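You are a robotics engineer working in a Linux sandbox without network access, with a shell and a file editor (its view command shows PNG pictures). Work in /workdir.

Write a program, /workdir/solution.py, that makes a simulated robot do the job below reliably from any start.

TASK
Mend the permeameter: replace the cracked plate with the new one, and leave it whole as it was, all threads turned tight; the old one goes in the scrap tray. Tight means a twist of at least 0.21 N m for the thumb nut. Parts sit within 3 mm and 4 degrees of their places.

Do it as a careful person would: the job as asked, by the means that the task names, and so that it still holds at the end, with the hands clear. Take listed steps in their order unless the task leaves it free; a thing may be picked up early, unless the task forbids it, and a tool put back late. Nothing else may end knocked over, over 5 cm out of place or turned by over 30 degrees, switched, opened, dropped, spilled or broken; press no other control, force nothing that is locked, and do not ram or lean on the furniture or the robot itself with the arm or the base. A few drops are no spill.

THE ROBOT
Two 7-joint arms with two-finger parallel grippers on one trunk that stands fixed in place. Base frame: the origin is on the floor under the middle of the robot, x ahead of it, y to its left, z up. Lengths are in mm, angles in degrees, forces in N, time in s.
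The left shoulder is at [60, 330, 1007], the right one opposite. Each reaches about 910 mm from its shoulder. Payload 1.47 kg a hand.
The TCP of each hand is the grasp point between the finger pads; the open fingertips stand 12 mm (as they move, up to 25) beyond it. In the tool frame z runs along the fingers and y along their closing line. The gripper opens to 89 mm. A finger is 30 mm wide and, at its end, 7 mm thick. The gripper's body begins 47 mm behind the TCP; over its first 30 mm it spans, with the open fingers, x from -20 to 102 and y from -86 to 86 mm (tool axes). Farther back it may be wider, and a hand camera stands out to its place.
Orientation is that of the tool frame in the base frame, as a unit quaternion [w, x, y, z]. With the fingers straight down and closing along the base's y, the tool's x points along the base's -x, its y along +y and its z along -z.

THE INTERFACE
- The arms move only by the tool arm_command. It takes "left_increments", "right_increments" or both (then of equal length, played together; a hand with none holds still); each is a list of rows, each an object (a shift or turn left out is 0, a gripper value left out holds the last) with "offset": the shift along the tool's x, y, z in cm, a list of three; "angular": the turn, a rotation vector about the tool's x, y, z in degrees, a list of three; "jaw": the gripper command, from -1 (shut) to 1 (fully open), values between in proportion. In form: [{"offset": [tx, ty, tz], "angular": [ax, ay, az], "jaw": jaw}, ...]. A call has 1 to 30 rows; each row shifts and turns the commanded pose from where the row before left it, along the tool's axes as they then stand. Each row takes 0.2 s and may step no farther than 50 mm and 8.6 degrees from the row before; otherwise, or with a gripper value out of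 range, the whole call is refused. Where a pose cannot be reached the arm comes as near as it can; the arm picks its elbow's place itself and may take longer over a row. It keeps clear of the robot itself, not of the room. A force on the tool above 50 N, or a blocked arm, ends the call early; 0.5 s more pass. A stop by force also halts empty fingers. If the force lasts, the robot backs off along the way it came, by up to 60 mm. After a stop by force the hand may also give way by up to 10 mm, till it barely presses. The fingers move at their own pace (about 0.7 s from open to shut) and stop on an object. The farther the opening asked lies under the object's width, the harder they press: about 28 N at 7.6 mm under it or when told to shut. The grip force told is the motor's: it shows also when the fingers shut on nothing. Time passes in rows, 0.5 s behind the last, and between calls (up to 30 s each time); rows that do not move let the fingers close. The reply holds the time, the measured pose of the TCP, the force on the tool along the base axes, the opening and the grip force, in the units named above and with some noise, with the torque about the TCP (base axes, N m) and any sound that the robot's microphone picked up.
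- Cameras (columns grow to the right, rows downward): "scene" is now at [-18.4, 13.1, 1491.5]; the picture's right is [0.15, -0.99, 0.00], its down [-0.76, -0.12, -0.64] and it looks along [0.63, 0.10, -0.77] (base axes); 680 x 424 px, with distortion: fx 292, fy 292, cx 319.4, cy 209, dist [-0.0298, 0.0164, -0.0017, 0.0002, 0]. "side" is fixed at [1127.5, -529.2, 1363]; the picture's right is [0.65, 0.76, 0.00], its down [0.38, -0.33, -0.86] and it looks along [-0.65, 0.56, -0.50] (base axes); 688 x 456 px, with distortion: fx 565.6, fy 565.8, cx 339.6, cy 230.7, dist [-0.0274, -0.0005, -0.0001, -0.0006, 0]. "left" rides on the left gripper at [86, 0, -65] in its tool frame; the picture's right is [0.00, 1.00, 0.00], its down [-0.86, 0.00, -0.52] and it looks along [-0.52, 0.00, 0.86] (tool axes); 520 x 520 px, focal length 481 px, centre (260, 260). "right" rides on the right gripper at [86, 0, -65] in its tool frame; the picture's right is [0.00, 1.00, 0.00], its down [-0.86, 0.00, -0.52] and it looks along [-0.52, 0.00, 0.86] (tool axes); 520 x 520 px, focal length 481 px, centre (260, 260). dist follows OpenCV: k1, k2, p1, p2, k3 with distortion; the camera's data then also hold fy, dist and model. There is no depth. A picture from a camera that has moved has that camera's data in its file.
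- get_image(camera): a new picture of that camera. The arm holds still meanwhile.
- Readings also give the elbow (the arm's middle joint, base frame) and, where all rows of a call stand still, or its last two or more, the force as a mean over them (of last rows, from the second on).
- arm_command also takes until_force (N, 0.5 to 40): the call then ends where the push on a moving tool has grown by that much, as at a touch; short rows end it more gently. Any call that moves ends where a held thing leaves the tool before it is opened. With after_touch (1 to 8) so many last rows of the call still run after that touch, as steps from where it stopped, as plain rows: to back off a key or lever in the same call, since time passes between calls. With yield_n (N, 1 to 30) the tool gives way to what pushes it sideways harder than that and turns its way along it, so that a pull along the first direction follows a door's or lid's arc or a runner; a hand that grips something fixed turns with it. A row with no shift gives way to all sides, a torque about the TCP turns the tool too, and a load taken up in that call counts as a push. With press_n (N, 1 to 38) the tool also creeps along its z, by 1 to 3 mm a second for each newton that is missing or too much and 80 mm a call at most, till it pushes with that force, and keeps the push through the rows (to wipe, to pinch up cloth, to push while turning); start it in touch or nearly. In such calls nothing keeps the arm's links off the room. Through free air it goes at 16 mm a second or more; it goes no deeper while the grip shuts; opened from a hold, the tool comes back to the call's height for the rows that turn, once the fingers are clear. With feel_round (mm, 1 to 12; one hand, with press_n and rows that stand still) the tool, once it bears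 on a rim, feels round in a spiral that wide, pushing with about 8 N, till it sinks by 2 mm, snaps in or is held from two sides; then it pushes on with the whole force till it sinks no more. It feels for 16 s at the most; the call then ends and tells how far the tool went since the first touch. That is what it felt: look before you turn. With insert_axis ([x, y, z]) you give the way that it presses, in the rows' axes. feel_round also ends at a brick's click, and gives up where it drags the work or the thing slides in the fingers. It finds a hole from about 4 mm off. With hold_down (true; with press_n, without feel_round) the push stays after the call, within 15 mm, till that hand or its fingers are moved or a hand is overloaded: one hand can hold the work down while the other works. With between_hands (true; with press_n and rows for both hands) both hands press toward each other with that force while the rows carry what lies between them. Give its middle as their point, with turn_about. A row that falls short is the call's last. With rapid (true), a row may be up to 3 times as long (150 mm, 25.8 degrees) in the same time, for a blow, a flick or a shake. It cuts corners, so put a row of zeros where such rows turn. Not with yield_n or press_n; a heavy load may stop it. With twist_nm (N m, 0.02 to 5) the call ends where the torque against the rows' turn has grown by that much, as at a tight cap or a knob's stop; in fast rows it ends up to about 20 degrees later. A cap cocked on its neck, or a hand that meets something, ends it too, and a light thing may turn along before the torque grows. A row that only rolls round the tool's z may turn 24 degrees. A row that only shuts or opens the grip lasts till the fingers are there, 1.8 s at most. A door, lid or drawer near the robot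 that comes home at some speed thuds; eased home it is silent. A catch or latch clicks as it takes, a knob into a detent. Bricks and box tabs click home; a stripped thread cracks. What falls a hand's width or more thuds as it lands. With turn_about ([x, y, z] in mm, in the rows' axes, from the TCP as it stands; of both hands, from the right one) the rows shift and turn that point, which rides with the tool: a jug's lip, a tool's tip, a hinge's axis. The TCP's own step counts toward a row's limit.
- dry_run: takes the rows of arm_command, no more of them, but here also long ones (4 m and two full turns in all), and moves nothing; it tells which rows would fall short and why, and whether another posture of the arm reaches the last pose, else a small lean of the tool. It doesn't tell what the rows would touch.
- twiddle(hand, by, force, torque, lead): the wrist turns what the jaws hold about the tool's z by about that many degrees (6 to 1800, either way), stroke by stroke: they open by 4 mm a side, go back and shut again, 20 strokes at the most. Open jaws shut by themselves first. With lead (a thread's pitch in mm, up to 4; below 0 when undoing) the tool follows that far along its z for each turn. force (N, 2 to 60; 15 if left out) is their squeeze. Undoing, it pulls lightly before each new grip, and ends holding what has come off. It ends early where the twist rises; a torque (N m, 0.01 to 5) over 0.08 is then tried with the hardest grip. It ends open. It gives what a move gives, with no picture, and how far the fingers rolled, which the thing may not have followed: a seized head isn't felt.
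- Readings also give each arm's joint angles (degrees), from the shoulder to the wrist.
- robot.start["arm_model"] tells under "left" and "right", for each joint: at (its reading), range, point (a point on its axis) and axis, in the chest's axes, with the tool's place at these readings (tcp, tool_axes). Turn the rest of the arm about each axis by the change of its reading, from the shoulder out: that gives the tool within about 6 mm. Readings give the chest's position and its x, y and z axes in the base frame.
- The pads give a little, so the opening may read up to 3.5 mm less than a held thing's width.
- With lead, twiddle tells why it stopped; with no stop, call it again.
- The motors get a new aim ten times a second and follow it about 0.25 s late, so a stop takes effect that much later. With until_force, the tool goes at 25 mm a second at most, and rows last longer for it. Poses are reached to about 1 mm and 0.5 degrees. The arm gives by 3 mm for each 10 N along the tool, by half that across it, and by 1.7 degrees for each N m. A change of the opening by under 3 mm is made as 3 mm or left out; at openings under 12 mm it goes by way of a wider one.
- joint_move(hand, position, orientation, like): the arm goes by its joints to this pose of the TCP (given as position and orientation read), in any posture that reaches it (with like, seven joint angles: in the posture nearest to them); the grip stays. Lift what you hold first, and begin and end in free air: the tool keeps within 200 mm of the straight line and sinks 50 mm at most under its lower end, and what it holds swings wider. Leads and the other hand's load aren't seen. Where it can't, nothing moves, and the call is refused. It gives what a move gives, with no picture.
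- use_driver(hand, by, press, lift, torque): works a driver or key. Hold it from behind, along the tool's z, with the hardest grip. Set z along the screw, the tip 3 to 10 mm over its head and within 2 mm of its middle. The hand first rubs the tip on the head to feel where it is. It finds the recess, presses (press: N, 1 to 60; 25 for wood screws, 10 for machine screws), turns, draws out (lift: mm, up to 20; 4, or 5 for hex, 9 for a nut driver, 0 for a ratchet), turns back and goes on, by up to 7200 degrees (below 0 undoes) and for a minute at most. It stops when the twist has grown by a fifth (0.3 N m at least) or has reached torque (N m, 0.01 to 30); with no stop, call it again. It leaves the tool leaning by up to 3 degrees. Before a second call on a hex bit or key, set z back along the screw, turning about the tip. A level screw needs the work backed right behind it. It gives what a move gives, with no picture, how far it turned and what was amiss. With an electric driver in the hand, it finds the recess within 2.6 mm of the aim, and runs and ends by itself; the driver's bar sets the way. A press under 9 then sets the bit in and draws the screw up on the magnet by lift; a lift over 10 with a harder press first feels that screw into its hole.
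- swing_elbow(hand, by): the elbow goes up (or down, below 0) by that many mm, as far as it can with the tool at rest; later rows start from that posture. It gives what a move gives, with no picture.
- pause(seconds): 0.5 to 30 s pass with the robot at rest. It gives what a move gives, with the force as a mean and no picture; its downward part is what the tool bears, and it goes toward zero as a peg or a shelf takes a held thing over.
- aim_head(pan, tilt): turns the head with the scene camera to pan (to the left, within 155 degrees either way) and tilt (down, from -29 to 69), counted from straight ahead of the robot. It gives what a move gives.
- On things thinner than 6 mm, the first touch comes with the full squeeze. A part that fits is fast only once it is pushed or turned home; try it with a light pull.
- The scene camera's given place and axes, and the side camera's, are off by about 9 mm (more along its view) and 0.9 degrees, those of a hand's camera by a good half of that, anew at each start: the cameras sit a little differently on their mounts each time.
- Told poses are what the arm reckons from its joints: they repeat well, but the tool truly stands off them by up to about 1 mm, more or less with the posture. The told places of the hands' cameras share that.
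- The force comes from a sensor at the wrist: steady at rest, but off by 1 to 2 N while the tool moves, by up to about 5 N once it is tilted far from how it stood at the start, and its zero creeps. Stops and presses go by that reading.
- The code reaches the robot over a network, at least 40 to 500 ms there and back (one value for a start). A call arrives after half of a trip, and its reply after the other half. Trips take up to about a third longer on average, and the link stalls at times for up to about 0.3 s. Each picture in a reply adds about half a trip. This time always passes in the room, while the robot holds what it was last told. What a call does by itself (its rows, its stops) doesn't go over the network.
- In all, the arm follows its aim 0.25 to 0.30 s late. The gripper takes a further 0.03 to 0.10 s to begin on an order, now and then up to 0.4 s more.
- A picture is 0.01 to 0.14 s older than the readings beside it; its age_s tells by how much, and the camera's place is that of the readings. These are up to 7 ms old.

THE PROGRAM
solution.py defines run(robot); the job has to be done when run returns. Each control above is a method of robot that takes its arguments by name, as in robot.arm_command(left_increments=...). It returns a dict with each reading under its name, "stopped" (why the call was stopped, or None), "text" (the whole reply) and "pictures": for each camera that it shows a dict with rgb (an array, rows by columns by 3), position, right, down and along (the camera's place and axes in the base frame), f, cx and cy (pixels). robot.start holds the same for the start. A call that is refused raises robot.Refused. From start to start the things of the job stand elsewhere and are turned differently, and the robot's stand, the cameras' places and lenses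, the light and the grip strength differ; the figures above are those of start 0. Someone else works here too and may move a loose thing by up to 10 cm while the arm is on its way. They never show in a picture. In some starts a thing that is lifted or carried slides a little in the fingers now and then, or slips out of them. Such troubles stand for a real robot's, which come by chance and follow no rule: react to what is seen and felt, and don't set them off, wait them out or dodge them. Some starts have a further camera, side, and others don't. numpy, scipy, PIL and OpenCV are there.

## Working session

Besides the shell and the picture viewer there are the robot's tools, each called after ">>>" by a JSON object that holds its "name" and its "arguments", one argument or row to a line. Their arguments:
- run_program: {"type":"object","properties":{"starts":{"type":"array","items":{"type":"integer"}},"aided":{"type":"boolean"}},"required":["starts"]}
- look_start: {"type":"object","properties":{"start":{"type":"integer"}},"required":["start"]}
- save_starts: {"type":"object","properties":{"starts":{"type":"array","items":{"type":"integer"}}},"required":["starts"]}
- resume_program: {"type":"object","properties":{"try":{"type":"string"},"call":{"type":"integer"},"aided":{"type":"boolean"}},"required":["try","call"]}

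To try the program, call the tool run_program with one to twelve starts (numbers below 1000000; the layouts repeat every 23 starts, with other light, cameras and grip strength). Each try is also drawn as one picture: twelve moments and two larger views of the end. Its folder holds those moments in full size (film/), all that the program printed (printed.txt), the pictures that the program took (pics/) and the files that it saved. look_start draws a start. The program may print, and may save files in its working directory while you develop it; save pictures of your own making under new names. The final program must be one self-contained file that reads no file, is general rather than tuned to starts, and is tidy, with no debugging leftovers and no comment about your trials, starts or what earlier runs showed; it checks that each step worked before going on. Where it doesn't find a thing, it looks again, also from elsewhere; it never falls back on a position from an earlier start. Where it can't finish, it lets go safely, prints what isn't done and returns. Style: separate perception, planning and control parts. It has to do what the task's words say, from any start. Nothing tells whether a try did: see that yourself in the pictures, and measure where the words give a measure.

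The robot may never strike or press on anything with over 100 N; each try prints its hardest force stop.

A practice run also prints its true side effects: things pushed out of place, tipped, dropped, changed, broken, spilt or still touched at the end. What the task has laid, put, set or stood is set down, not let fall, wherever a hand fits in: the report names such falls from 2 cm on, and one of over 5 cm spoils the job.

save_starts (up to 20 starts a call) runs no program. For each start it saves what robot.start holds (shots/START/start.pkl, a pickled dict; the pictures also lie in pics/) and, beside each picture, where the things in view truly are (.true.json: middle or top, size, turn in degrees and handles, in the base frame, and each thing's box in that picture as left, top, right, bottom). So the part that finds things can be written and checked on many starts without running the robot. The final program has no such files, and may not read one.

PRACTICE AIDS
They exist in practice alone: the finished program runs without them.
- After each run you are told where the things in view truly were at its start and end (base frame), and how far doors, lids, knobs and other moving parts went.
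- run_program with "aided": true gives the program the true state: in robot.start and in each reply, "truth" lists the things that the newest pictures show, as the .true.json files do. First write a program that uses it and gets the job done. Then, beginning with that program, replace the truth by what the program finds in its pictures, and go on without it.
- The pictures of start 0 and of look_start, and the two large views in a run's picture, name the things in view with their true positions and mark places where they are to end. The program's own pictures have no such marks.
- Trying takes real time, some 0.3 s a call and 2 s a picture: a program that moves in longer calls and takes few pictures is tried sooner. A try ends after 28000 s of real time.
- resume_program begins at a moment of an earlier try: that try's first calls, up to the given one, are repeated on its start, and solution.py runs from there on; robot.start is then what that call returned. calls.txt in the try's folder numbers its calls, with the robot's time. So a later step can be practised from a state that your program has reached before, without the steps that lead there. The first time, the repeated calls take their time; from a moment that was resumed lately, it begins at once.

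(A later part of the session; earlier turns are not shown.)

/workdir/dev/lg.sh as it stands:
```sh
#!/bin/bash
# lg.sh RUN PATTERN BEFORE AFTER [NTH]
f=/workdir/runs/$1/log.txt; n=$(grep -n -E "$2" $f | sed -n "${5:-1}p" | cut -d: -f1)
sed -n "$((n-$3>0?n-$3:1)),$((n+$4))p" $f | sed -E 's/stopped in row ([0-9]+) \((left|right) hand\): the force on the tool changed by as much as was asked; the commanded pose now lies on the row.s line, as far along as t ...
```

```bash
cd /workdir && for r in 026_start28 026_start32 026_start38; do echo == $r; W=220 dev/lg.sh $r "fingers closed to" 9 14 | head -30; done
```

```text
== 026_start28
204 755s r 5rows p[ 662.5 -118.3 817.2] F[1.1 0. 0. ] Mz 0.01 w 66.7 g 0 J7 18 [follow<move<line_up<pick]
 find #206: new plate at [ 662.3 -118.3 739.2] yaw 0.0 tilt 0.0 sup 1.00/127 pur 1.00 ERR [-0.7 0.7] z -0.8 
207 760s r 14rows u5.0 p[ 662.6 -117.7 763.6] F[ 0.9 -0.1 -0.2] Mz 0.01 w 66.7 g 0 J7 20 [feel<approach<touch_down<grasp]
208 762s r 11rows u3.5 p[ 662.7 -118.1 759.5] F[ 0.6 -0.5 0.2] Mz 0.02 w 66.7 g 0 J7 20 TOUCH 8 [feel<touch_down<grasp<pick]
210 764s r 1rows p[ 662.3 -118.2 762.8] F[ 1. -0.2 -0.4] Mz 0.01 w 66.7 g 0 J7 19 [follow<move<grasp<pick]
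211 765s r jaw p[ 662.5 -117.5 764.4] F[0.5 0.7 2.1] Mz 0.02 w 39.3 g 0 J7 19 [jaws<shut_on<grasp<pick]
##### 765s the fingers closed to 39 mm, not on the new plate
212 767s r 8rows p[ 662. -118.7 909.5] F[ 0.9 0. -0.7] Mz 0.01 w 38.9 g 0 J7 15 [follow<move<rise<recover]
213 768s r 3rows p[722.7 -98.1 960.7] F[ 1.3 -0.2 -0.3] Mz 0.02 w 38.9 g 0 J7 10 [follow<move<hover<views]
 find #215: new plate at [706.1 -50.9 739.2] yaw 0.0 tilt 0.0 sup 0.78/32 pur 1.00 ERR [-1.9 1.1] z -0.8 
216 774s r 18rows p[ 328.9 -431.3 1117.3] F[ 1.1 0. -0.5] Mz 0.01 w 38.9 g 0 J7 -3 [follow<move<hover<rest]
217 779s l 17rows p[718.9 183.4 911.4] F[0.8 0.6 0. ] Mz 0.01 w 66.7 g 0 J7 70 [follow<move<hover<over_seat]
218 781s l jaw p[718.6 182.4 910. ] F[0.9 0.6 0.1] Mz 0.01 w 66.7 g 0 J7 70 [jaws<over_seat<put_on]
 find_cell #220: cell at [719.6 184.3 739.2] yaw 47.4 tilt 0.0 sup 0.99/256 pur 1.00 ERR [-0.5 -0.5] z -0.8 yaw -0.6 
221 783s l jaw p[718.6 182.4 910.2] F[0.9 0.6 0.2] Mz 0.01 w 66.7 g 0 J7 70 [jaws<pick<fetch<put_on]
222 787s l 10rows p[704.4 -53.2 911.4] F[1.5 0.6 0.3] Mz -0.03 w 66.7 g 0 J7 10 [follow<move<hover<line_up]
== 026_start32
192 740s l 5rows p[759. 355.4 817.1] F[-0.4 0.1 0.1] Mz 0.01 w 66.3 g 0 J7 -0 [follow<move<line_up<pick]
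 find #194: new plate at [759.1 355.9 739.4] yaw -178.2 tilt 0.0 sup 1.00/127 pur 1.00 ERR [ 0.1 -0.1] z -0.6 
195 746s l 14rows u5.0 p[758.8 355.3 763.3] F[-0.4 0. 0.1] Mz 0.01 w 66.3 g 0 J7 -0 [feel<approach<touch_down<grasp]
196 748s l 11rows u3.5 p[759.1 355.6 759.6] F[-0.5 -0.1 0.6] Mz 0.01 w 66.3 g 0 J7 -1 TOUCH 8 [feel<touch_down<grasp<pick]
198 750s l 1rows p[758.2 355.6 762.6] F[-0.4 0. -0.2] Mz 0.01 w 66.3 g 0 J7 -1 [follow<move<grasp<pick]
199 752s l jaw p[758.5 355.5 764.3] F[ 0.2 -0.3 2.4] Mz 0.00 w 38.3 g 0 J7 -1 [jaws<shut_on<grasp<pick]
##### 752s the fingers closed to 38 mm, not on the new plate
200 755s l 8rows p[758.8 355.4 908.4] F[-0.6 0. -0.4] Mz 0.01 w 38.3 g 0 J7 -1 [follow<move<rise<recover]
201 756s l 3rows p[793.3 356.8 965.9] F[-0.2 0.3 -0.2] Mz 0.01 w 38.3 g 0 J7 -0 [follow<move<hover<views]
 find #203: new plate NONE 
204 761s l 8rows p[ 773.1 259.7 1011.4] F[-0.6 0.4 -0.3] Mz 0.01 w 38.3 g 0 J7 -50 [follow<move<hover<views]
 find #206: new plate at [697.2 396.9 739.1] yaw -178.2 tilt 0.0 sup 0.71/35 pur 1.00 ERR [-0.8 -0.1] z -0.9 
207 767s l 15rows p[607.6 155.8 908.6] F[-0.3 0.1 0.1] Mz 0.00 w 38.3 g 0 J7 72 [follow<move<hover<over_seat]
208 768s l jaw p[607.6 155.6 908.9] F[-0.4 0. 0.2] Mz 0.00 w 66.3 g 0 J7 72 [jaws<over_seat<put_on]
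 find_cell #210: cell at [606.4 155.9 739.1] yaw 56.6 tilt 0.0 sup 0.99/267 pur 1.00 ERR [-0.3 -0. ] z -0.9 yaw -0.4 
== 026_start38
265 814s l 5rows p[575.1 89.5 816.2] F[-0.3 -0.4 -0.1] Mz -0.01 w 66.8 g 0 J7 40 [follow<move<line_up<pick]
 find #267: new plate at [575.7 88.9 739.6] yaw 95.2 tilt 0.0 sup 0.97/125 pur 1.00 ERR [ 0.7 -0.1] z -0.4 
268 819s l 14rows u5.0 p[574.5 89.9 763.4] F[ 0.2 -0.1 0. ] Mz 0.00 w 66.8 g 0 J7 43 [feel<approach<touch_down<grasp]
269 822s l 19rows u3.5 p[574.9 90. 760. ] F[-0.2 -0.4 0.6] Mz 0.00 w 67.2 g 0 J7 43 TOUCH 12 [feel<touch_down<grasp<pick]
271 824s l 1rows p[575.8 89.2 762.8] F[ 0. -0.2 -0.1] Mz 0.00 w 66.8 g 0 J7 44 [follow<move<grasp<pick]
272 824s l jaw p[575.5 87.4 764.7] F[-0.6 -1.5 2.3] Mz 0.00 w 39.2 g 1 J7 44 [jaws<shut_on<grasp<pick]
##### 824s the fingers closed to 39 mm, not on the new plate
273 827s l 8rows p[576.6 89.3 909.5] F[ 0.1 -0.2 0. ] Mz -0.01 w 38.8 g 0 J7 37 [follow<move<rise<recover]
274 828s l 4rows p[648.7 56.6 955.2] F[-0.5 -0.1 0.3] Mz 0.00 w 38.8 g 0 J7 14 [follow<move<hover<views]
 find #276: new plate at [537.5 13.1 739.3] yaw 95.2 tilt 0.0 sup 0.97/38 pur 1.00 ERR [0.5 0.1] z -0.7 
277 832s l 12rows p[673. 210.9 908.8] F[ 0.1 -0.2 0.1] Mz 0.00 w 38.8 g 0 J7 91 [follow<move<hover<over_seat]
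278 833s l jaw p[673.1 210.9 908.8] F[ 0. -0.2 0.1] Mz 0.00 w 66.8 g 0 J7 90 [jaws<over_seat<put_on]
 find_cell #280: cell at [671.7 209.3 739.2] yaw 69.1 tilt 0.0 sup 0.96/263 pur 1.00 ERR [-0.1 -0.6] z -0.8 yaw 0.1 
281 835s l jaw p[673.1 210.9 908.8] F[ 0.1 -0.3 0. ] Mz 0.00 w 66.8 g 0 J7 90 [jaws<pick<fetch<put_on]
282 838s l 13rows p[537.8 14.7 909.7] F[ 0.6 -0.2 0. ] Mz 0.00 w 66.8 g 0 J7 19 [follow<move<hover<line_up]
```

```bash
cd /workdir && for r in runs/026_*; do echo == $r; grep -E "shut_on<grasp" $r/log.txt | grep -E "p\[.* 7[56][0-9]\.[0-9]\]" | sed -E 's/  +/ /g' | cut -c1-140; done
```

```text
== runs/026_start18
172 688s r jaw p[601.4 52.3 762.9] F[-0.1 0.4 0.9] Mz 0.00 w 53.6 g 28 J7 -26 [jaws<shut_on<grasp<pick]
206 748s l jaw p[ 534.1 -154.8 762.7] F[ 0.2 -0.8 0.3] Mz 0.03 w 53.6 g 27 J7 -2 [jaws<shut_on<grasp<pick]
304 900s l jaw p[562.2 243.1 767.5] F[-0.2 -1.1 -0.2] Mz 0.03 w 32.0 g 28 J7 0 [jaws<shut_on<grasp<pick]
375 1129s l jaw p[618.4 139.5 767.7] F[-0.1 -1.1 -0.1] Mz 0.03 w 29.6 g 28 J7 -35 N[138] [jaws<shut_on<grasp<pick]
== runs/026_start24
174 678s r jaw p[ 588.9 -243.3 762.6] F[-0.1 -0.1 -0.5] Mz -0.01 w 53.2 g 28 J7 0 [jaws<shut_on<grasp<pick]
280 836s r jaw p[ 549.6 -158.9 767.4] F[ 0. 0.6 -0.2] Mz -0.01 w 30.0 g 27 J7 -1 [jaws<shut_on<grasp<pick]
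== runs/026_start25
192 736s r jaw p[643.3 -63.1 762.9] F[ 0.3 -0.5 0. ] Mz 0.00 w 53.1 g 28 J7 -15 [jaws<shut_on<grasp<pick]
226 797s l jaw p[546.3 -64.3 762.9] F[-0.2 -0.5 0.7] Mz 0.00 w 53.6 g 28 J7 -12 [jaws<shut_on<grasp<pick]
367 1146s l jaw p[715.1 386.3 767.3] F[-0.1 -0.4 1.6] Mz 0.01 w 31.9 g 28 J7 -2 N[-135] [jaws<shut_on<grasp<pick]
== runs/026_start26
194 728s r jaw p[754.8 -88.3 763.6] F[-0.3 -0.4 0.4] Mz 0.00 w 52.8 g 28 J7 -6 [jaws<shut_on<grasp<pick]
218 773s l jaw p[687.4 35.5 762.3] F[-0.9 -0.4 0.3] Mz 0.02 w 54.1 g 28 J7 2 [jaws<shut_on<grasp<pick]
321 916s l jaw p[625.2 403.3 767.6] F[-1. -0.4 0.9] Mz 0.02 w 30.1 g 28 J7 -5 [jaws<shut_on<grasp<pick]
378 1111s l jaw p[721.7 148.6 767.8] F[-0.8 -0.1 0.9] Mz 0.02 w 30.1 g 28 J7 2 N[54] [jaws<shut_on<grasp<pick]
== runs/026_start27
182 691s r jaw p[ 620.6 -111.1 762.8] F[0. 1.1 0.8] Mz 0.00 w 54.1 g 28 J7 5 [jaws<shut_on<grasp<pick]
216 742s l jaw p[816.9 59.4 767.3] F[-0.6 0.7 -0.1] Mz -0.01 w 53.6 g 28 J7 -19 [jaws<shut_on<grasp<pick]
239 778s l jaw p[756.1 360.1 763.3] F[-0.2 0.3 0.6] Mz 0.00 w 53.1 g 28 J7 3 [jaws<shut_on<grasp<pick]
335 909s l jaw p[691.9 320.5 769.4] F[-0.4 0.3 0.3] Mz 0.01 w 30.7 g 28 J7 0 [jaws<shut_on<grasp<pick]
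399 1111s l jaw p[612.9 319.5 768.7] F[-0.2 0.4 0.1] Mz -0.01 w 30.1 g 27 J7 -3 N[-142] [jaws<shut_on<grasp<pick]
== runs/026_start28
176 702s r jaw p[671.9 0.4 765.6] F[ 0.5 0.1 -0.4] Mz 0.02 w 52.8 g 27 J7 24 [jaws<shut_on<grasp<pick]
211 765s r jaw p[ 662.5 -117.5 764.4] F[0.5 0.7 2.1] Mz 0.02 w 39.3 g 0 J7 19 [jaws<shut_on<grasp<pick]
354 978s l jaw p[600.9 93.9 768.7] F[1. 0.5 0.6] Mz 0.01 w 30.7 g 28 J7 21 [jaws<shut_on<grasp<pick]
400 1155s l jaw p[712.3 392.9 767.3] F[0.4 1. 0.8] Mz 0.01 w 32.0 g 28 J7 -2 N[-16] [jaws<shut_on<grasp<pick]
423 1186s l jaw p[693.9 286.8 768.3] F[0.2 0.8 0.5] Mz 0.02 w 32.0 g 28 J7 -0 N[-16] [jaws<shut_on<grasp<pick]
== runs/026_start29
188 764s l jaw p[553.7 150. 762.9] F[-0.4 0.7 0.1] Mz -0.01 w 52.8 g 28 J7 4 [jaws<shut_on<grasp<pick]
284 928s l jaw p[590.9 228.5 768.2] F[-0.3 0.8 0.2] Mz -0.03 w 31.2 g 28 J7 -17 [jaws<shut_on<grasp<pick]
347 1171s l jaw p[600.5 312.7 767.9] F[0. 0.5 0.2] Mz -0.03 w 30.0 g 28 J7 -2 N[-39] [jaws<shut_on<grasp<pick]
== runs/026_start30
171 712s r jaw p[680. -27.1 763.8] F[0.5 0.4 0.2] Mz 0.03 w 52.8 g 28 J7 5 [jaws<shut_on<grasp<pick]
206 774s r jaw p[ 795.3 -111.7 766.4] F[ 0.7 -0.3 0.4] Mz 0.04 w 53.6 g 28 J7 3 [jaws<shut_on<grasp<pick]
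230 820s l jaw p[654.4 -26.2 762.6] F[-0.2 -0.4 -0.3] Mz 0.00 w 53.6 g 28 J7 6 [jaws<shut_on<grasp<pick]
325 952s l jaw p[560.7 67.4 768.1] F[-0.5 -0.2 0.1] Mz 0.00 w 30.7 g 27 J7 4 [jaws<shut_on<grasp<pick]
379 1157s l jaw p[545.2 156.4 769.2] F[-0.7 -0.1 0.2] Mz 0.02 w 29.9 g 28 J7 -36 N[-101] [jaws<shut_on<grasp<pick]
== runs/026_start31
215 715s l jaw p[764. 87. 764.4] F[-0.1 -0.5 0.4] Mz 0.02 w 53.2 g 28 J7 -5 [jaws<shut_on<grasp<pick]
239 755s l jaw p[662.7 389.8 762.8] F[-0.1 -0.4 0.2] Mz 0.00 w 53.2 g 28 J7 -11 [jaws<shut_on<grasp<pick]
340 891s l jaw p[639.9 -52. 767.9] F[-0.1 -0.6 0.1] Mz 0.02 w 31.6 g 28 J7 0 [jaws<shut_on<grasp<pick]
393 1090s l jaw p[695.1 260.7 768.6] F[-0.1 -0.8 0.1] Mz 0.01 w 29.6 g 28 J7 1 N[67] [jaws<shut_on<grasp<pick]
== runs/026_start32
176 709s l jaw p[763.7 97.1 764.6] F[-0.3 0.5 0.8] Mz 0.00 w 54.1 g 28 J7 0 [jaws<shut_on<grasp<pick]
199 752s l jaw p[758.5 355.5 764.3] F[ 0.2 -0.3 2.4] Mz 0.00 w 38.3 g 0 J7 -1 [jaws<shut_on<grasp<pick]
223 790s l jaw p[698.5 396.6 763.4] F[0.2 0.4 1. ] Mz 0.01 w 53.5 g 28 J7 -2 [jaws<shut_on<grasp<pick]
322 957s l jaw p[743.1 178.7 768.2] F[-0.4 0.4 0.1] Mz 0.00 w 30.7 g 28 J7 0 [jaws<shut_on<grasp<pick]
370 1150s l jaw p[591.9 362.9 767.8] F[-0.3 0.5 0.7] Mz -0.01 w 30.7 g 28 J7 -3 N[109] [jaws<shut_on<grasp<pick]
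== runs/026_start33
186 729s r jaw p[ 620.8 -147.4 762.5] F[ 0.8 -0.1 0.8] Mz 0.02 w 53.3 g 28 J7 -4 [jaws<shut_on<grasp<pick]
220 791s l jaw p[769.9 -26.6 766.8] F[1.4 0.9 0.7] Mz -0.09 w 53.3 g 28 J7 -28 [jaws<shut_on<grasp<pick]
244 836s l jaw p[702.3 331.9 762.6] F[0.9 0.3 0.3] Mz 0.00 w 53.3 g 28 J7 -6 [jaws<shut_on<grasp<pick]
360 1024s l jaw p[589.9 275.6 767.6] F[0.7 0.5 0.5] Mz 0.01 w 32.0 g 28 J7 -4 [jaws<shut_on<grasp<pick]
429 1257s l jaw p[733.5 235.5 767.5] F[0.5 0. 0.7] Mz 0.00 w 32.0 g 28 J7 0 N[124] [jaws<shut_on<grasp<pick]
== runs/026_start38
249 789s l jaw p[727.4 -3.3 765.4] F[-0.5 -0.3 -0.4] Mz 0.01 w 53.2 g 28 J7 13 [jaws<shut_on<grasp<pick]
272 824s l jaw p[575.5 87.4 764.7] F[-0.6 -1.5 2.3] Mz 0.00 w 39.2 g 1 J7 44 [jaws<shut_on<grasp<pick]
293 851s l jaw p[537.8 13.6 763.5] F[0.5 0. 0. ] Mz 0.00 w 54.0 g 28 J7 26 [jaws<shut_on<grasp<pick]
401 989s l jaw p[553.1 184.6 768.9] F[0. 0. 0.] Mz 0.00 w 32.0 g 28 J7 -18 [jaws<shut_on<grasp<pick]
455 1176s l jaw p[727.2 346.3 768.3] F[ 0.1 -0.7 0.2] Mz 0.01 w 29.6 g 28 J7 -37 N[60] [jaws<shut_on<grasp<pick]
```

```bash
cd /workdir && echo == 25; W=420 dev/lg.sh 026_start25 "##### .*out of reach" 8 12; echo == 33; W=200 dev/lg.sh 026_start33 "in the hand's way" 14 14
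```

```text
== 25
81 446s l idle p[634.4 39.9 865.9] F[-0.2 0.3 -0.2] Mz 0.00 w 47.6 g 0 J7 159 N[-161] [trim<twiddle<turn<take_out]
82 492s l twiddle {'by': -900.0, 'force': 25, 'torque': 0.8, 'lead': -1.25} p[634.2 40.2 873.4] F[-0.1 0.4 -0.2] Mz 0.00 w 31.9 g 28 J7 159 fingers rolled: -540.0 | strokes: 4 | stopped: it has come off its thread and is still held [twiddle<turn<take_out<take_off]
83 493s l jaw p[634.1 40.3 873.1] F[-0.2 0.3 -0.4] Mz 0.00 w 31.9 g 28 J7 159 [jaws<shut_on<take_out<take_off]
84 495s l 7rows u10.0 p[634.2 40.2 885.9] F[-0.3 0.3 -0.5] Mz 0.00 w 31.9 g 28 J7 159 [feel<take_out<take_off]
 find_in_hand #86: thumb nut at [634.7 39.9 857.4] yaw -71.4 tilt 0.4 sup 0.44/84 pur 1.00 ERR [-0.3 -1.1] z -0.6 held [-0.7 0. 28.2] change [-0.7 0. -0. ]
87 502s l 30rows p[709.2 69.4 830.1] F[-0.2 0.2 -0.5] Mz 0.00 w 31.9 g 28 J7 96 JOINTS [175.3, -82.8, -90.7, 48.3, -84.3, 94.3, 96.3] 0.0 right_joint angles: [16.0, -40.0, -22.4, 122.7, -14.3, 94.9, -102.5] right_elbow: [-79.9, -391.0, 1262.9] left joints allow a turn about the tool's z of: [270.0, -70.0] chest position: [0.2, 0.1, 1007.0] chest axes: [[1.0, 0.0, 0.0], [0.0, 1.0, 0.0], [0.0, 0.0, 1.0]] head pan, tilt
##### 502s a pose was out of reach
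88 505s l 11rows p[708.5 70.2 969.9] F[-0.4 0.5 -0.2] Mz 0.00 w 31.9 g 28 J7 95 JOINTS [175.5, -68.8, -92.7, 45.9, -75.0, 97.3, 94.9] 0.0 right_joint angles: [16.0, -40.0, -22.4, 122.7, -14.3, 94.9, -102.5] right_elbow: [-79.9, -391.0, 1262.9] left joints allow a turn about the tool's z of: [270.0, -80.0] chest position: [0.2, 0.1, 1007.0] chest axes: [[1.0, 0.0, 0.0], [0.0, 1.0, 0.0], [0.0, 0.0, 1.0]] head pan, tilt
 find_in_hand #90: thumb nut at [710.9 68.8 942.5] yaw -127.5 tilt 5.9 sup 0.55/83 pur 1.00 ERR [ 0.9 -1.2] z 1.5 ttilt 5 held [-0.4 0.1 28.1] change [ 0.3 0.1 -0.2]
91 515s l 30rows p[800.8 244.5 803.5] F[-0.3 0.7 -0.3] Mz 0.00 w 31.9 g 28 J7 48 [follow<carry<park<recover]
92 519s l 15rows p[716.4 385.5 802. ] F[-0.1 0. -0.3] Mz 0.00 w 31.9 g 28 J7 30 [follow<carry<park<recover]
93 521s l 7rows u5.0 p[716.8 385.2 778.7] F[-0.4 0.3 -0.1] Mz 0.01 w 31.9 g 28 J7 31 [feel<approach<touch_down<put_down]
94 528s l 30rows u3.5 p[716.3 385.8 767.5] F[-0.4 0.1 0.5] Mz 0.00 w 31.9 g 28 J7 31 TOUCH 26 [feel<touch_down<put_down<park]
96 530s l jaw p[716.4 385.8 767.5] F[-0.4 0.1 0. ] Mz 0.00 w 43.5 g 0 J7 31 [jaws<let_go<put_down<park]
97 531s l 3rows p[716.3 385.9 788. ] F[-0.2 0. -0.4] Mz 0.00 w 43.5 g 0 J7 31 [follow<move<put_down<park]
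98 534s l 7rows p[716.8 385.7 911. ] F[-0.1 0.3 -0.4] Mz 0.00 w 43.5 g 0 J7 28 [follow<move<rise<put_down]
== 33
 find_cell #333: cell at [646.2 19.4 738.7] yaw 105.2 tilt 0.0 sup 0.99/160 pur 1.00 ERR [-0. -0.8] z -1.3 yaw 0.2 
334 985s l jaw p[633.7 68.3 905.4] F[0.8 0.2 0.1] Mz 0.01 w 44.5 g 0 J7 -49 [jaws<pick<fetch<put_on]
335 988s l 9rows p[589.4 275.2 905. ] F[0.8 0.2 0.1] Mz 0.00 w 44.5 g 0 J7 -2 [follow<move<hover<line_up]
 find #337: thumb nut at [590.7 275.1 738.7] yaw -170.5 tilt 0.0 sup 0.97/67 pur 1.00 ERR [0.7 0.1] z -1.3 
338 990s l 1rows p[590.6 275.3 905.2] F[1. 0.3 0.1] Mz 0.01 w 44.5 g 0 J7 -2 [follow<move<hover<line_up]
339 992s l 5rows p[591.6 276. 816.9] F[1.2 0.5 0.1] Mz 0.02 w 44.5 g 0 J7 -4 [follow<move<line_up<pick]
 find #341: thumb nut at [589.8 275.1 738.7] yaw -174.1 tilt 0.0 sup 0.87/77 pur 1.00 ERR [-0.2 0.1] z -1.3 
342 998s l 14rows u5.0 p[590.6 275.8 763.5] F[0.8 0.6 0.5] Mz 0.00 w 44.5 g 0 J7 -4 TOUCH 14 [feel<approach<grasp<pick]
##### 998s something is in the hand's way
343 1000s l 8rows p[588.6 276.5 910.6] F[0.7 0.8 0. ] Mz 0.00 w 44.5 g 0 J7 -2 [follow<move<rise<recover]
344 1002s l 4rows p[667.3 268. 963.8] F[0.7 0.3 0.1] Mz 0.00 w 44.5 g 0 J7 -3 [follow<move<hover<views]
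 find #346: thumb nut at [591. 275.9 738.7] yaw -176.9 tilt 0.0 sup 0.99/71 pur 1.00 ERR [1. 0.9] z -1.3 
347 1006s l 9rows p[632.1 68.6 910.2] F[ 1.3 0.7 -0.2] Mz 0.02 w 44.5 g 0 J7 -48 [follow<move<hover<over_seat]
348 1008s l jaw p[631.8 68.6 910.6] F[0.9 0.6 0.1] Mz 0.01 w 44.5 g 0 J7 -48 [jaws<over_seat<put_on]
 find_cell #350: cell at [646. 19. 738.7] yaw 105.3 tilt 0.0 sup 0.99/153 pur 1.00 ERR [-0.2 -1.2] z -1.3 yaw 0.3 
351 1010s l jaw p[631.8 68.6 910.5] F[1. 0.6 0.1] Mz 0.01 w 44.5 g 0 J7 -48 [jaws<pick<fetch<put_on]
352 1013s l 9rows p[589.3 276.7 910.8] F[ 0.9 0.4 -0.1] Mz 0.00 w 44.5 g 0 J7 -2 [follow<move<hover<line_up]
```

```bash
cd /workdir && echo == 38; W=200 dev/lg.sh 026_start38 "nothing to be felt" 16 24; echo == 31; grep -E "find_cell|#####" runs/026_start31/log.txt | cut -c1-130
```

```text
== 38
 find #182: cracked plate at [568.3 89.2 743. ] yaw 75.0 tilt 0.0 sup 0.97/80 pur 1.00 ERR [-6.7 -0.8] z 3.0 
 calibrate 5 mount [-6.3 -0.5 2.4] [ 0. -0. -0.1] sup 0.98 [575.1 90. 740.6]
183 680s r jaw p[603.9 42.7 914.6] F[0.4 0.2 0.4] Mz -0.01 w 66.8 g 0 J7 115 [jaws<pick<fetch<scrap]
184 683s r 12rows p[574.1 91.2 914.9] F[0.5 0. 0. ] Mz -0.01 w 66.8 g 0 J7 36 [follow<move<hover<line_up]
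 find #186: cracked plate at [574.9 90. 739.2] yaw 74.8 tilt 0.0 sup 0.97/64 pur 1.00 ERR [-0.1 0. ] z -0.8 
187 685s r 1rows p[573.8 91.6 915. ] F[0. 0. 0.2] Mz -0.01 w 66.8 g 0 J7 36 [follow<move<hover<line_up]
188 686s r 5rows p[573.8 91.6 820.7] F[0.4 0.5 0.8] Mz -0.01 w 66.8 g 0 J7 35 [follow<move<line_up<pick]
 find #190: cracked plate at [574.5 89.9 739.4] yaw 74.8 tilt 0.0 sup 0.99/122 pur 1.00 ERR [-0.5 -0.1] z -0.6 
191 691s r 14rows u5.0 p[573. 92.1 767.6] F[0. 0.4 0.5] Mz -0.02 w 66.8 g 0 J7 34 [feel<approach<touch_down<grasp]
192 694s r 11rows u3.5 p[573.7 92.3 759.7] F[-0.4 -0.4 3.3] Mz -0.02 w 67.2 g 1 J7 34 [feel<touch_down<grasp<pick]
##### 694s there was nothing to be felt below
193 696s r 8rows p[573.2 91.4 908.8] F[ 0.6 0.2 -0.2] Mz -0.03 w 66.8 g 0 J7 36 [follow<move<rise<recover]
194 701s r 21rows p[ 327.2 -430.7 1115.2] F[ 0.4 -0.1 0.2] Mz -0.02 w 66.8 g 0 J7 62 [follow<move<hover<rest]
195 705s l 18rows p[644.7 56. 956.6] F[ 0. -0.5 0.2] Mz -0.02 w 66.8 g 0 J7 10 [follow<move<hover<views]
 find #197: cracked plate at [575.7 90. 739.2] yaw 74.8 tilt 0.0 sup 0.94/36 pur 1.00 ERR [ 0.7 -0. ] z -0.8 
198 710s l 18rows p[ 328.3 431.1 1119. ] F[ 0.2 -0.5 -0.4] Mz -0.02 w 66.8 g 0 J7 4 [follow<move<hover<rest]
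199 715s r 19rows p[ 782.8 -166.9 988.4] F[ 0.6 -0.3 0.5] Mz -0.01 w 66.8 g 0 J7 -9 [follow<move<hover<views]
 find #201: scrap at [ 760.1 -169.6 739.3] yaw 90.0 tilt 0.0 sup 1.00/98 pur 1.00 ERR [0.1 0.4] z -0.7 yaw -0.0 
202 716s r jaw p[ 782.5 -166.5 987.6] F[0. 0.1 0.3] Mz -0.02 w 66.8 g 0 J7 -10 [jaws<pick<fetch<scrap]
203 719s r 12rows p[576. 87.9 909.2] F[0.5 0.3 0.5] Mz -0.01 w 66.8 g 0 J7 29 [follow<move<hover<line_up]
 find #205: cracked plate at [574.9 89.8 739.2] yaw 74.8 tilt 0.0 sup 0.98/64 pur 1.00 ERR [-0.1 -0.2] z -0.8 
206 721s r 1rows p[574.4 88.3 909. ] F[0. 0.1 0.2] Mz -0.01 w 66.8 g 0 J7 29 [follow<move<hover<line_up]
207 723s r 5rows p[575.5 89.2 816.4] F[0.4 0.6 0.4] Mz -0.02 w 66.8 g 0 J7 27 [follow<move<line_up<pick]
 find #209: cracked plate at [574.6 89.7 739.4] yaw 74.8 tilt 0.0 sup 0.99/125 pur 1.00 ERR [-0.4 -0.3] z -0.6 
210 727s r 14rows u5.0 p[573.9 89.3 762.2] F[0.1 0.1 0.1] Mz -0.01 w 66.8 g 0 J7 26 [feel<approach<touch_down<grasp]
211 729s r 11rows u3.5 p[574. 89.6 759.8] F[0.3 0.2 0.7] Mz -0.02 w 66.8 g 0 J7 26 TOUCH 6 [feel<touch_down<grasp<pick]
== 31
##### 0s find the cell, the new plate and the scrap tray
##### 55s slide the cell within reach
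##### 55s take off the thumb nut
      find_cell #35: cell at [630.3 100.8 739. ] yaw 100.3 tilt 0.0 sup 1.00/135 pur 1.00  ERR [ 0.2 -0.6] z -1.0 yaw 0.3 
##### 280s take off the thumb nut
      find_cell #67: cell at [630.2 101.2 739. ] yaw 100.0 tilt 0.0 sup 0.99/198 pur 0.94  ERR [ 0.  -1.2] z -1.0 yaw -0.0 
##### 497s take off the head
      find_cell #99: cell at [630.4 100.8 739. ] yaw 100.1 tilt 0.0 sup 0.97/237 pur 0.97  ERR [ 0.3 -0.6] z -1.0 yaw 0.1 
##### 533s take off the soil ring
      find_cell #116: cell at [630.3 101.1 739. ] yaw 100.2 tilt 0.0 sup 0.97/289 pur 1.00  ERR [ 0.1 -0.4] z -1.0 yaw 0.2 
##### 569s put the cracked plate in the scrap tray
      find_cell #135: cell at [630.3 101.1 739. ] yaw 100.1 tilt 0.0 sup 0.98/225 pur 1.00  ERR [ 0.1 -0.3] z -1.0 yaw 0.1 
##### 687s put on the new plate
      find_cell #202: cell at [630.3 101.1 739. ] yaw 100.1 tilt 0.0 sup 0.98/257 pur 1.00  ERR [ 0.1 -0.4] z -1.0 yaw 0.1 
      find_cell #257: cell at [630.4 101.  739. ] yaw 100.1 tilt 0.0 sup 0.97/229 pur 1.00  ERR [ 0.2 -0.4] z -1.0 yaw 0.1 
##### 783s put on the soil ring
      find_cell #261: cell at [630.4 101.  739. ] yaw 100.1 tilt 0.0 sup 0.97/229 pur 1.00  ERR [ 0.2 -0.4] z -1.0 yaw 0.1 
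      find_cell #288: cell at [630.3 101.1 739. ] yaw 100.2 tilt 0.0 sup 0.96/287 pur 1.00  ERR [ 0.1 -0.3] z -1.0 yaw 0.2 
##### 821s put on the head
      find_cell #292: cell at [630.3 101.1 739. ] yaw 100.2 tilt 0.0 sup 0.97/287 pur 1.00  ERR [ 0.1 -0.3] z -1.0 yaw 0.2 
      find_cell #326: cell at [630.4 101.2 739. ] yaw 100.1 tilt 0.0 sup 0.98/233 pur 0.97  ERR [ 0.3 -0.3] z -1.0 yaw 0.1 
##### 875s put on the thumb nut
      find_cell #330: cell at [630.3 100.9 739. ] yaw 100.3 tilt 0.0 sup 0.99/145 pur 1.00  ERR [ 0.2 -0.5] z -1.0 yaw 0.3 
      find_cell #360: cell at [630.  100.7 739. ] yaw 100.4 tilt 0.0 sup 0.93/134 pur 1.00  ERR [-0.1 -1.8] z -1.0 yaw 0.4 
      find_cell #379: cell at [630.1 101.1 739. ] yaw 100.4 tilt 0.0 sup 1.00/135 pur 1.00  ERR [-0.1 -1.3] z -1.0 yaw 0.4 
##### 1073s put on the thumb nut
      find_cell #383: cell at [630.2 101.6 739. ] yaw 100.1 tilt 0.0 sup 0.98/193 pur 0.96  ERR [ 0.  -0.9] z -1.0 yaw 0.1 
      find_cell #412: cell at [630.3 101.3 739. ] yaw 100.2 tilt 0.0 sup 0.94/189 pur 0.85  ERR [ 0.1 -1.2] z -1.0 yaw 0.2 
      find_cell #438: cell at [630.2 101.2 739. ] yaw 100.1 tilt 0.0 sup 0.99/186 pur 0.92  ERR [ 0.  -1.2] z -1.0 yaw 0.1 
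##### 1268s tighten the thumb nuts
      find_cell #442: cell at [630.2 101.2 739. ] yaw 100.3 tilt 0.0 sup 1.00/133 pur 1.00  ERR [ 0.  -1.3] z -1.0 yaw 0.3 
      find_cell #446: cell at [630.4 101.4 739. ] yaw 100.1 tilt 0.0 sup 0.98/186 pur 0.92  ERR [ 0.2 -1.1] z -1.0 yaw 0.1 
      find_cell #450: cell at [630.4 101.4 739. ] yaw 100.1 tilt 0.0 sup 0.98/186 pur 0.92  ERR [ 0.2 -1.1] z -1.0 yaw 0.1 
      find_cell #465: cell at [630.1 101.1 739. ] yaw 100.1 tilt 0.0 sup 0.99/186 pur 0.94  ERR [-0.1 -0.4] z -1.0 yaw 0.1 
      find_cell #476: cell at [630.4 101.2 739. ] yaw 100.0 tilt 0.0 sup 0.98/188 pur 0.94  ERR [ 0.2 -0.2] z -1.0 yaw 0.0 
      find_cell #489: cell at [630.3 100.9 739. ] yaw 100.2 tilt 0.0 sup 1.00/135 pur 1.00  ERR [ 0.1 -0.5] z -1.0 yaw 0.2 
      find_cell #504: cell at [622.3  99.  739. ] yaw 90.7 tilt 0.0 sup 1.00/118 pur 1.00  ERR [ 0.4 -1.6] z -1.0 yaw -0.3 
      find_cell #513: cell at [622.6  99.3 739. ] yaw 90.5 tilt 0.0 sup 0.97/186 pur 0.93  ERR [ 0.8 -1.3] z -1.0 yaw -0.5 
      find_cell #526: cell at [622.2  99.5 739. ] yaw 89.6 tilt 0.0 sup 0.98/187 pur 0.93  ERR [ 0.2 -1.1] z -1.0 yaw -0.4 
      find_cell #535: cell at [621.7  99.2 739. ] yaw 89.7 tilt 0.0 sup 1.00/135 pur 1.00  ERR [-0.3 -1.4] z -1.0 yaw -0.3 
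      find_cell #546: cell at [621.8  99.2 739. ] yaw 88.8 tilt 0.0 sup 0.99/173 pur 0.93  ERR [ 0.6 -1.4] z -1.0 yaw -0.2 
      find_cell #562: cell at [621.6  98.9 739. ] yaw 88.7 tilt 0.0 sup 1.00/135 pur 1.00  ERR [ 0.4 -0.7] z -1.0 yaw -0.3 
      find_cell #571: cell at [620.9  98.7 739. ] yaw 87.8 tilt 0.0 sup 1.00/134 pur 1.00  ERR [-0.5 -0.9] z -1.0 yaw -0.2 
      find_cell #575: cell at [621.2  98.9 739. ] yaw 87.6 tilt 0.0 sup 0.99/183 pur 0.93  ERR [-0.2 -0.7] z -1.0 yaw -0.4 
##### 1583s The permeameter is mended.
```

```bash
cd /workdir && W=260 dev/lg.sh 026_start31 "tighten the thumb nuts" 0 400 | grep -E "twiddle \{|find_cell|find_on|#####" | cut -c1-250; echo; echo == 25; grep -E "JOINTS" runs/026_*/log.txt | cut -c1-200
```

```text
##### 1268s tighten the thumb nuts
 find_cell #442: cell at [630.2 101.2 739. ] yaw 100.3 tilt 0.0 sup 1.00/133 pur 1.00 ERR [ 0. -1.3] z -1.0 yaw 0.3 
 find_on_cell #442: thumb nut at [620.9 150.4 833.2] yaw 103.2 tilt 0.0 sup 0.94/78 pur 1.00 ERR [-0.1 -0.6] z -0.8 
 find_cell #446: cell at [630.4 101.4 739. ] yaw 100.1 tilt 0.0 sup 0.98/186 pur 0.92 ERR [ 0.2 -1.1] z -1.0 yaw 0.1 
 find_on_cell #446: thumb nut at [638.8 52. 833.5] yaw 101.2 tilt 0.0 sup 0.94/78 pur 1.00 ERR [-0.2 -0. ] z -0.5 
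 find_cell #450: cell at [630.4 101.4 739. ] yaw 100.1 tilt 0.0 sup 0.98/186 pur 0.92 ERR [ 0.2 -1.1] z -1.0 yaw 0.1 
 find_on_cell #450: thumb nut at [638.8 52. 833.5] yaw 100.3 tilt 0.0 sup 0.94/78 pur 1.00 ERR [-0.2 -0. ] z -0.5 
460 1328s l twiddle {'by': 900.0, 'force': 15, 'torque': 0.08, 'lead': 1.25} p[639. 52. 859.1] F[ 0.1 -0.8 0.1] Mz 0.00 w 46.4 g 0 J7 -70 fingers rolled: 429.0 | strokes: 5 | stopped: the twist at the wrist rose to the torque asked for N[73, 68] [twi
 find_cell #465: cell at [630.1 101.1 739. ] yaw 100.1 tilt 0.0 sup 0.99/186 pur 0.94 ERR [-0.1 -0.4] z -1.0 yaw 0.1 
 find_on_cell #465: thumb nut at [638.5 51.6 832. ] yaw 108.8 tilt 0.0 sup 0.97/77 pur 1.00 ERR [-0.5 -0.4] z -1.0 
471 1352s l twiddle {'by': 900.0, 'force': 15, 'torque': 0.08, 'lead': 1.25} p[638.8 52.2 860.5] F[ 0. -0.6 0.1] Mz 0.00 w 45.6 g 0 J7 -49 fingers rolled: 1.0 | strokes: 2 | stopped: the twist at the wrist rose to the torque asked for N[66, 68] [twid
 find_cell #476: cell at [630.4 101.2 739. ] yaw 100.0 tilt 0.0 sup 0.98/188 pur 0.94 ERR [ 0.2 -0.2] z -1.0 yaw 0.0 
 find_on_cell #476: thumb nut at [638.7 51.8 831.8] yaw 102.4 tilt 0.0 sup 0.97/78 pur 1.00 ERR [-0.3 -0.2] z -1.2 
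484 1375s l twiddle {'by': -120.0, 'force': 25, 'torque': 0.8, 'lead': -1.25} p[638.4 52. 861. ] F[ 0.1 -0.5 0.2] Mz -0.01 w 44.9 g 0 J7 63 fingers rolled: -120.0 | strokes: 2 N[-173, 68] [twiddle<turn<clamp]
 find_cell #489: cell at [630.3 100.9 739. ] yaw 100.2 tilt 0.0 sup 1.00/135 pur 1.00 ERR [ 0.1 -0.5] z -1.0 yaw 0.2 
 find_on_cell #489: thumb nut at [621.1 150.3 833.1] yaw 104.0 tilt 0.0 sup 0.94/78 pur 1.00 ERR [0.1 0.3] z -0.9 
499 1419s l twiddle {'by': 900.0, 'force': 15, 'torque': 0.08, 'lead': 1.25} p[621.7 149.6 860.6] F[-0.2 -0.4 0. ] Mz -0.01 w 44.5 g 0 J7 -113 fingers rolled: 249.0 | strokes: 4 | stopped: the twist at the wrist rose to the torque asked for N[-174, 1
 find_cell #504: cell at [622.3 99. 739. ] yaw 90.7 tilt 0.0 sup 1.00/118 pur 1.00 ERR [ 0.4 -1.6] z -1.0 yaw -0.3 
 find_on_cell #504: thumb nut at [621.4 149.2 832.1] yaw 165.9 tilt 0.0 sup 0.92/77 pur 1.00 ERR [-0.6 -0.8] z -0.9 
508 1442s l twiddle {'by': 900.0, 'force': 15, 'torque': 0.08, 'lead': 1.25} p[621.7 148. 860.6] F[-0.2 -0.6 0.1] Mz -0.02 w 47.2 g 0 J7 -70 fingers rolled: 1.0 | strokes: 2 | stopped: the twist at the wrist rose to the torque asked for N[-174, 142] 
 find_cell #513: cell at [622.6 99.3 739. ] yaw 90.5 tilt 0.0 sup 0.97/186 pur 0.93 ERR [ 0.8 -1.3] z -1.0 yaw -0.5 
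 find_on_cell #513: thumb nut at [622.6 48.9 832.6] yaw 110.1 tilt 0.0 sup 0.87/77 pur 1.00 ERR [-0.4 -1.1] z -0.4 
521 1471s l twiddle {'by': 150.0, 'force': 15, 'torque': 0.4, 'lead': 1.25} p[622.9 48.8 859.2] F[-0.1 -0.5 0.1] Mz -0.02 w 47.6 g 0 J7 -147 fingers rolled: 62.0 | strokes: 3 | stopped: the twist at the wrist rose to the torque asked for N[104, 142] 
 find_cell #526: cell at [622.2 99.5 739. ] yaw 89.6 tilt 0.0 sup 0.98/187 pur 0.93 ERR [ 0.2 -1.1] z -1.0 yaw -0.4 
 find_on_cell #526: thumb nut at [621.5 49.3 832.1] yaw 179.4 tilt 0.0 sup 0.95/75 pur 1.00 ERR [-0.5 -0.7] z -0.9 
530 1495s l twiddle {'by': 150.0, 'force': 15, 'torque': 0.4, 'lead': 1.25} p[621.2 49.6 859.5] F[-0.1 -0.7 -0.1] Mz -0.02 w 46.8 g 0 J7 -66 fingers rolled: 9.0 | strokes: 2 | stopped: the twist at the wrist rose to the torque asked for N[100, 142] [
 find_cell #535: cell at [621.7 99.2 739. ] yaw 89.7 tilt 0.0 sup 1.00/135 pur 1.00 ERR [-0.3 -1.4] z -1.0 yaw -0.3 
 find_on_cell #535: thumb nut at [621.7 149.2 832.4] yaw 166.8 tilt 0.0 sup 0.97/72 pur 1.00 ERR [-0.3 -0.8] z -0.6 
541 1519s l twiddle {'by': 150.0, 'force': 15, 'torque': 0.4, 'lead': 1.25} p[622.2 148.5 860.1] F[ 0. -0.4 -0.2] Mz -0.01 w 47.6 g 0 J7 -82 fingers rolled: 16.0 | strokes: 2 | stopped: the twist at the wrist rose to the torque asked for N[101, 141] 
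 find_cell #546: cell at [621.8 99.2 739. ] yaw 88.8 tilt 0.0 sup 0.99/173 pur 0.93 ERR [ 0.6 -1.4] z -1.0 yaw -0.2 
 find_on_cell #546: thumb nut at [620.4 49.1 832.2] yaw 74.3 tilt 0.0 sup 0.95/75 pur 1.00 ERR [-0.6 -0.9] z -0.8 
557 1547s l twiddle {'by': 150.0, 'force': 15, 'torque': 0.4, 'lead': 1.25} p[620.4 50. 860.8] F[-0.1 -0.2 0. ] Mz -0.02 w 46.8 g 0 J7 -69 fingers rolled: 10.0 | strokes: 2 | stopped: the twist at the wrist rose to the torque asked for N[97, 141] [tw
 find_cell #562: cell at [621.6 98.9 739. ] yaw 88.7 tilt 0.0 sup 1.00/135 pur 1.00 ERR [ 0.4 -0.7] z -1.0 yaw -0.3 
 find_on_cell #562: thumb nut at [622.4 148.9 832.3] yaw 164.7 tilt 0.0 sup 0.99/73 pur 1.00 ERR [ 0.4 -0.1] z -0.7 
566 1570s l twiddle {'by': 150.0, 'force': 15, 'torque': 0.4, 'lead': 1.25} p[622.8 149.5 859.2] F[-0.2 -0.6 -0.1] Mz -0.02 w 47.6 g 0 J7 -84 fingers rolled: 10.0 | strokes: 2 | stopped: the twist at the wrist rose to the torque asked for N[97, 140] 
 find_cell #571: cell at [620.9 98.7 739. ] yaw 87.8 tilt 0.0 sup 1.00/134 pur 1.00 ERR [-0.5 -0.9] z -1.0 yaw -0.2 
 find_on_cell #571: thumb nut at [622.6 148.8 832.2] yaw 112.1 tilt 0.0 sup 0.99/73 pur 1.00 ERR [-0.4 -0.2] z -0.8 
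 find_cell #575: cell at [621.2 98.9 739. ] yaw 87.6 tilt 0.0 sup 0.99/183 pur 0.93 ERR [-0.2 -0.7] z -1.0 yaw -0.4 
 find_on_cell #575: thumb nut at [618.7 48.8 832.2] yaw 120.4 tilt 0.0 sup 0.96/72 pur 1.00 ERR [-0.3 -0.2] z -0.8 
##### 1583s The permeameter is mended.

== 25
runs/026_start25/log.txt:33 71s l joint_move {'position': [330.0, 430.0, 1120.0], 'like': [85.0, -35.3, -48.2, 118.0, -25.6, 87.5, 0.0], 'orientation': [0.0, 0.9843141675104813, 0.17642454375213246, 0
runs/026_start25/log.txt:87 502s l 30rows  p[709.2  69.4 830.1] F[-0.2  0.2 -0.5] Mz 0.00 w 31.9 g 28 J7 96  JOINTS [175.3, -82.8, -90.7, 48.3, -84.3, 94.3, 96.3] 0.0 right_joint angles: [16.0, -40.0,
runs/026_start25/log.txt:88 505s l 11rows  p[708.5  70.2 969.9] F[-0.4  0.5 -0.2] Mz 0.00 w 31.9 g 28 J7 95  JOINTS [175.5, -68.8, -92.7, 45.9, -75.0, 97.3, 94.9] 0.0 right_joint angles: [16.0, -40.0,
runs/026_start25/log.txt:135 620s l 15rows  p[705.4 -69.2 971.3] F[-1.   0.8  0.6] Mz -0.01 w 67.3 g 0 J7 25  JOINTS [175.3, -72.5, -90.3, 61.8, -84.3, 74.0, 24.9] t_joint angles: [16.0, -40.0, -22.4,
runs/026_start25/log.txt:136 621s l 8rows  p[704.1 -70.1 972.2] F[-1.2  0.7  0.6] Mz 0.01 w 67.3 g 0 J7 25  JOINTS [175.3, -72.2, -90.4, 62.2, -84.6, 74.0, 24.6] .1 right_joint angles: [16.0, -40.0, -
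runs/026_start25/log.txt:137 622s l 8rows  p[708.  -66.8 975.2] F[-1.1  1.1  0.9] Mz -0.01 w 67.3 g 0 J7 28  JOINTS [175.1, -71.1, -92.1, 61.6, -82.4, 72.7, 27.7] t_joint angles: [16.0, -40.0, -22.4, 
runs/026_start25/log.txt:540 1686s l joint_move {'position': [330.0, 430.0, 1120.0], 'like': [85.0, -35.3, -48.2, 118.0, -25.6, 87.5, 0.0], 'orientation': [0.0, 0.9843141675104813, 0.17642454375213246
runs/026_start33/log.txt:33 76s l joint_move {'position': [330.0, 430.0, 1120.0], 'like': [51.2, -17.4, -13.2, 106.9, -4.0, 90.0, 0.0], 'orientation': [0.0, 0.9843141675104813, 0.17642454375213246, 0.
```

```bash
cd /workdir && ls runs/026_start25 | head; sed -n 1,6p runs/026_start25/calls.txt | cut -c1-300; cat src/x_arm.py | head -100
```

```text
calls.txt
film
film.png
fits.pkl
log.txt
map.pkl
p006.pkl
p009.pkl
p013.pkl
p016.pkl
1 1.0 s arm_command
2 4.1 s arm_command
3 5.1 s arm_command
4 8.4 s arm_command
5 9.8 s aim_head
6 10.2 s get_image
# ---------------------------------------------------------------- reach
SHOULDER = {"left": np.array([60.0, 330.0, 1007.0]), "right": np.array([60.0, -330.0, 1007.0])}
ARM_LENGTH, WRIST_BACK, WRIST_ASIDE = 648.9, 247.0, 76.0
CAMERA_AT, CAMERA_ALONG = np.array([86.0, 0.0, -65.0]), np.array([-0.518, 0.0, 0.855])


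def azimuth(side, point):
    return bearing(np.asarray(point)[:2] - SHOULDER[side][:2])


def slack(side, tool):
    """How far the arm is from its full stretch at this pose."""
    axis = tool[:3, 2]
    arm = tool[:3, 3] - WRIST_BACK * axis - SHOULDER[side]
    along = arm @ axis
    return ARM_LENGTH - np.hypot(along, np.linalg.norm(arm - along * axis) - WRIST_ASIDE)


def view_pose(side, target, distance, roll, pitch=0.0):
    yaw = azimuth(side, target) + roll
    tool = tool_pose((0, 0, 0), yaw, lean_toward(yaw, pitch))
    tool = shifted(tool, target - tool[:3, :3] @ (CAMERA_AT + distance * CAMERA_ALONG))
    while slack(side, tool) < 6:
        tool = turned_about(tool, target, lean_toward(azimuth(side, target), 1.0))
    return tool


class Link:
    def __init__(self, robot):
        self.robot = robot
        self.state = robot.start

    def call(self, name, **arguments):
        self.state = getattr(self.robot, name)(**arguments)
        return self.state


class Arm:
    def __init__(self, link, side):
        self.link, self.side = link, side
        self.aim = self.pose

    def read(self, name):
        return np.array(self.link.state[f"{self.side}_{name}"], float)

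    @property
    def pose(self):
        w, x, y, z = self.read("orientation")
        return pose(self.read("position"), Rotation.from_quat([x, y, z, w]).as_matrix())

    @property
    def roll(self):
        return 180 + self.read("joint angles")[6] * (1 if self.side == "left" else -1)

    def play(self, rows, **options):
        for first in range(0, len(rows), 30):
            part = rows[first:first + 30]
            reply = self.link.call("arm_command", **{f"{self.side}_increments": part}, **options)
            if reply["stopped"] or "out of reach" in reply["text"]:
                self.aim = self.pose
                print('SHORT',reply['stopped'],[l for l in reply['text'].split('\n') if 'reach' in l])
                return False
            for row in part:
                self.aim = self.aim @ pose(10 * np.array(row.get("offset", [0, 0, 0])), rot(row.get("angular", [0, 0, 0])))
        return True

    def rows_to(self, target, step):
        start, here = self.aim, self.aim
        (yaw0, swing0), (yaw1, swing1) = yaw_and_swing(start), yaw_and_swing(target)
        now = azimuth(self.side, start[:3, 3]) + self.roll
        yaw0 = now + wrap(yaw0 - now)
        then = azimuth(self.side, target[:3, 3])
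        yaw1 = then + (yaw1 - then) % 360
        shift = target[:3, 3] - start[:3, 3]
        count = max(1, int(np.ceil(max(np.linalg.norm(shift) / step, np.hypot(yaw1 - yaw0, np.linalg.norm(swing1 - swing0)) / 8))))
        rows = []
        for t in np.arange(1, count + 1) / count:
            there = tool_pose(start[:3, 3] + t * shift, yaw0 + t * (yaw1 - yaw0), swing0 + t * (swing1 - swing0))
            change = inverse(here) @ there
            rows.append({"offset": (change[:3, 3] / 10).tolist(), "angular": rotvec(change[:3, :3]).tolist()})
            here = there
        return rows

    def move(self, target, step=40.0, **options):
        return self.play(self.rows_to(target, step), **options)

    def settle(self):
        self.play([{}])
```

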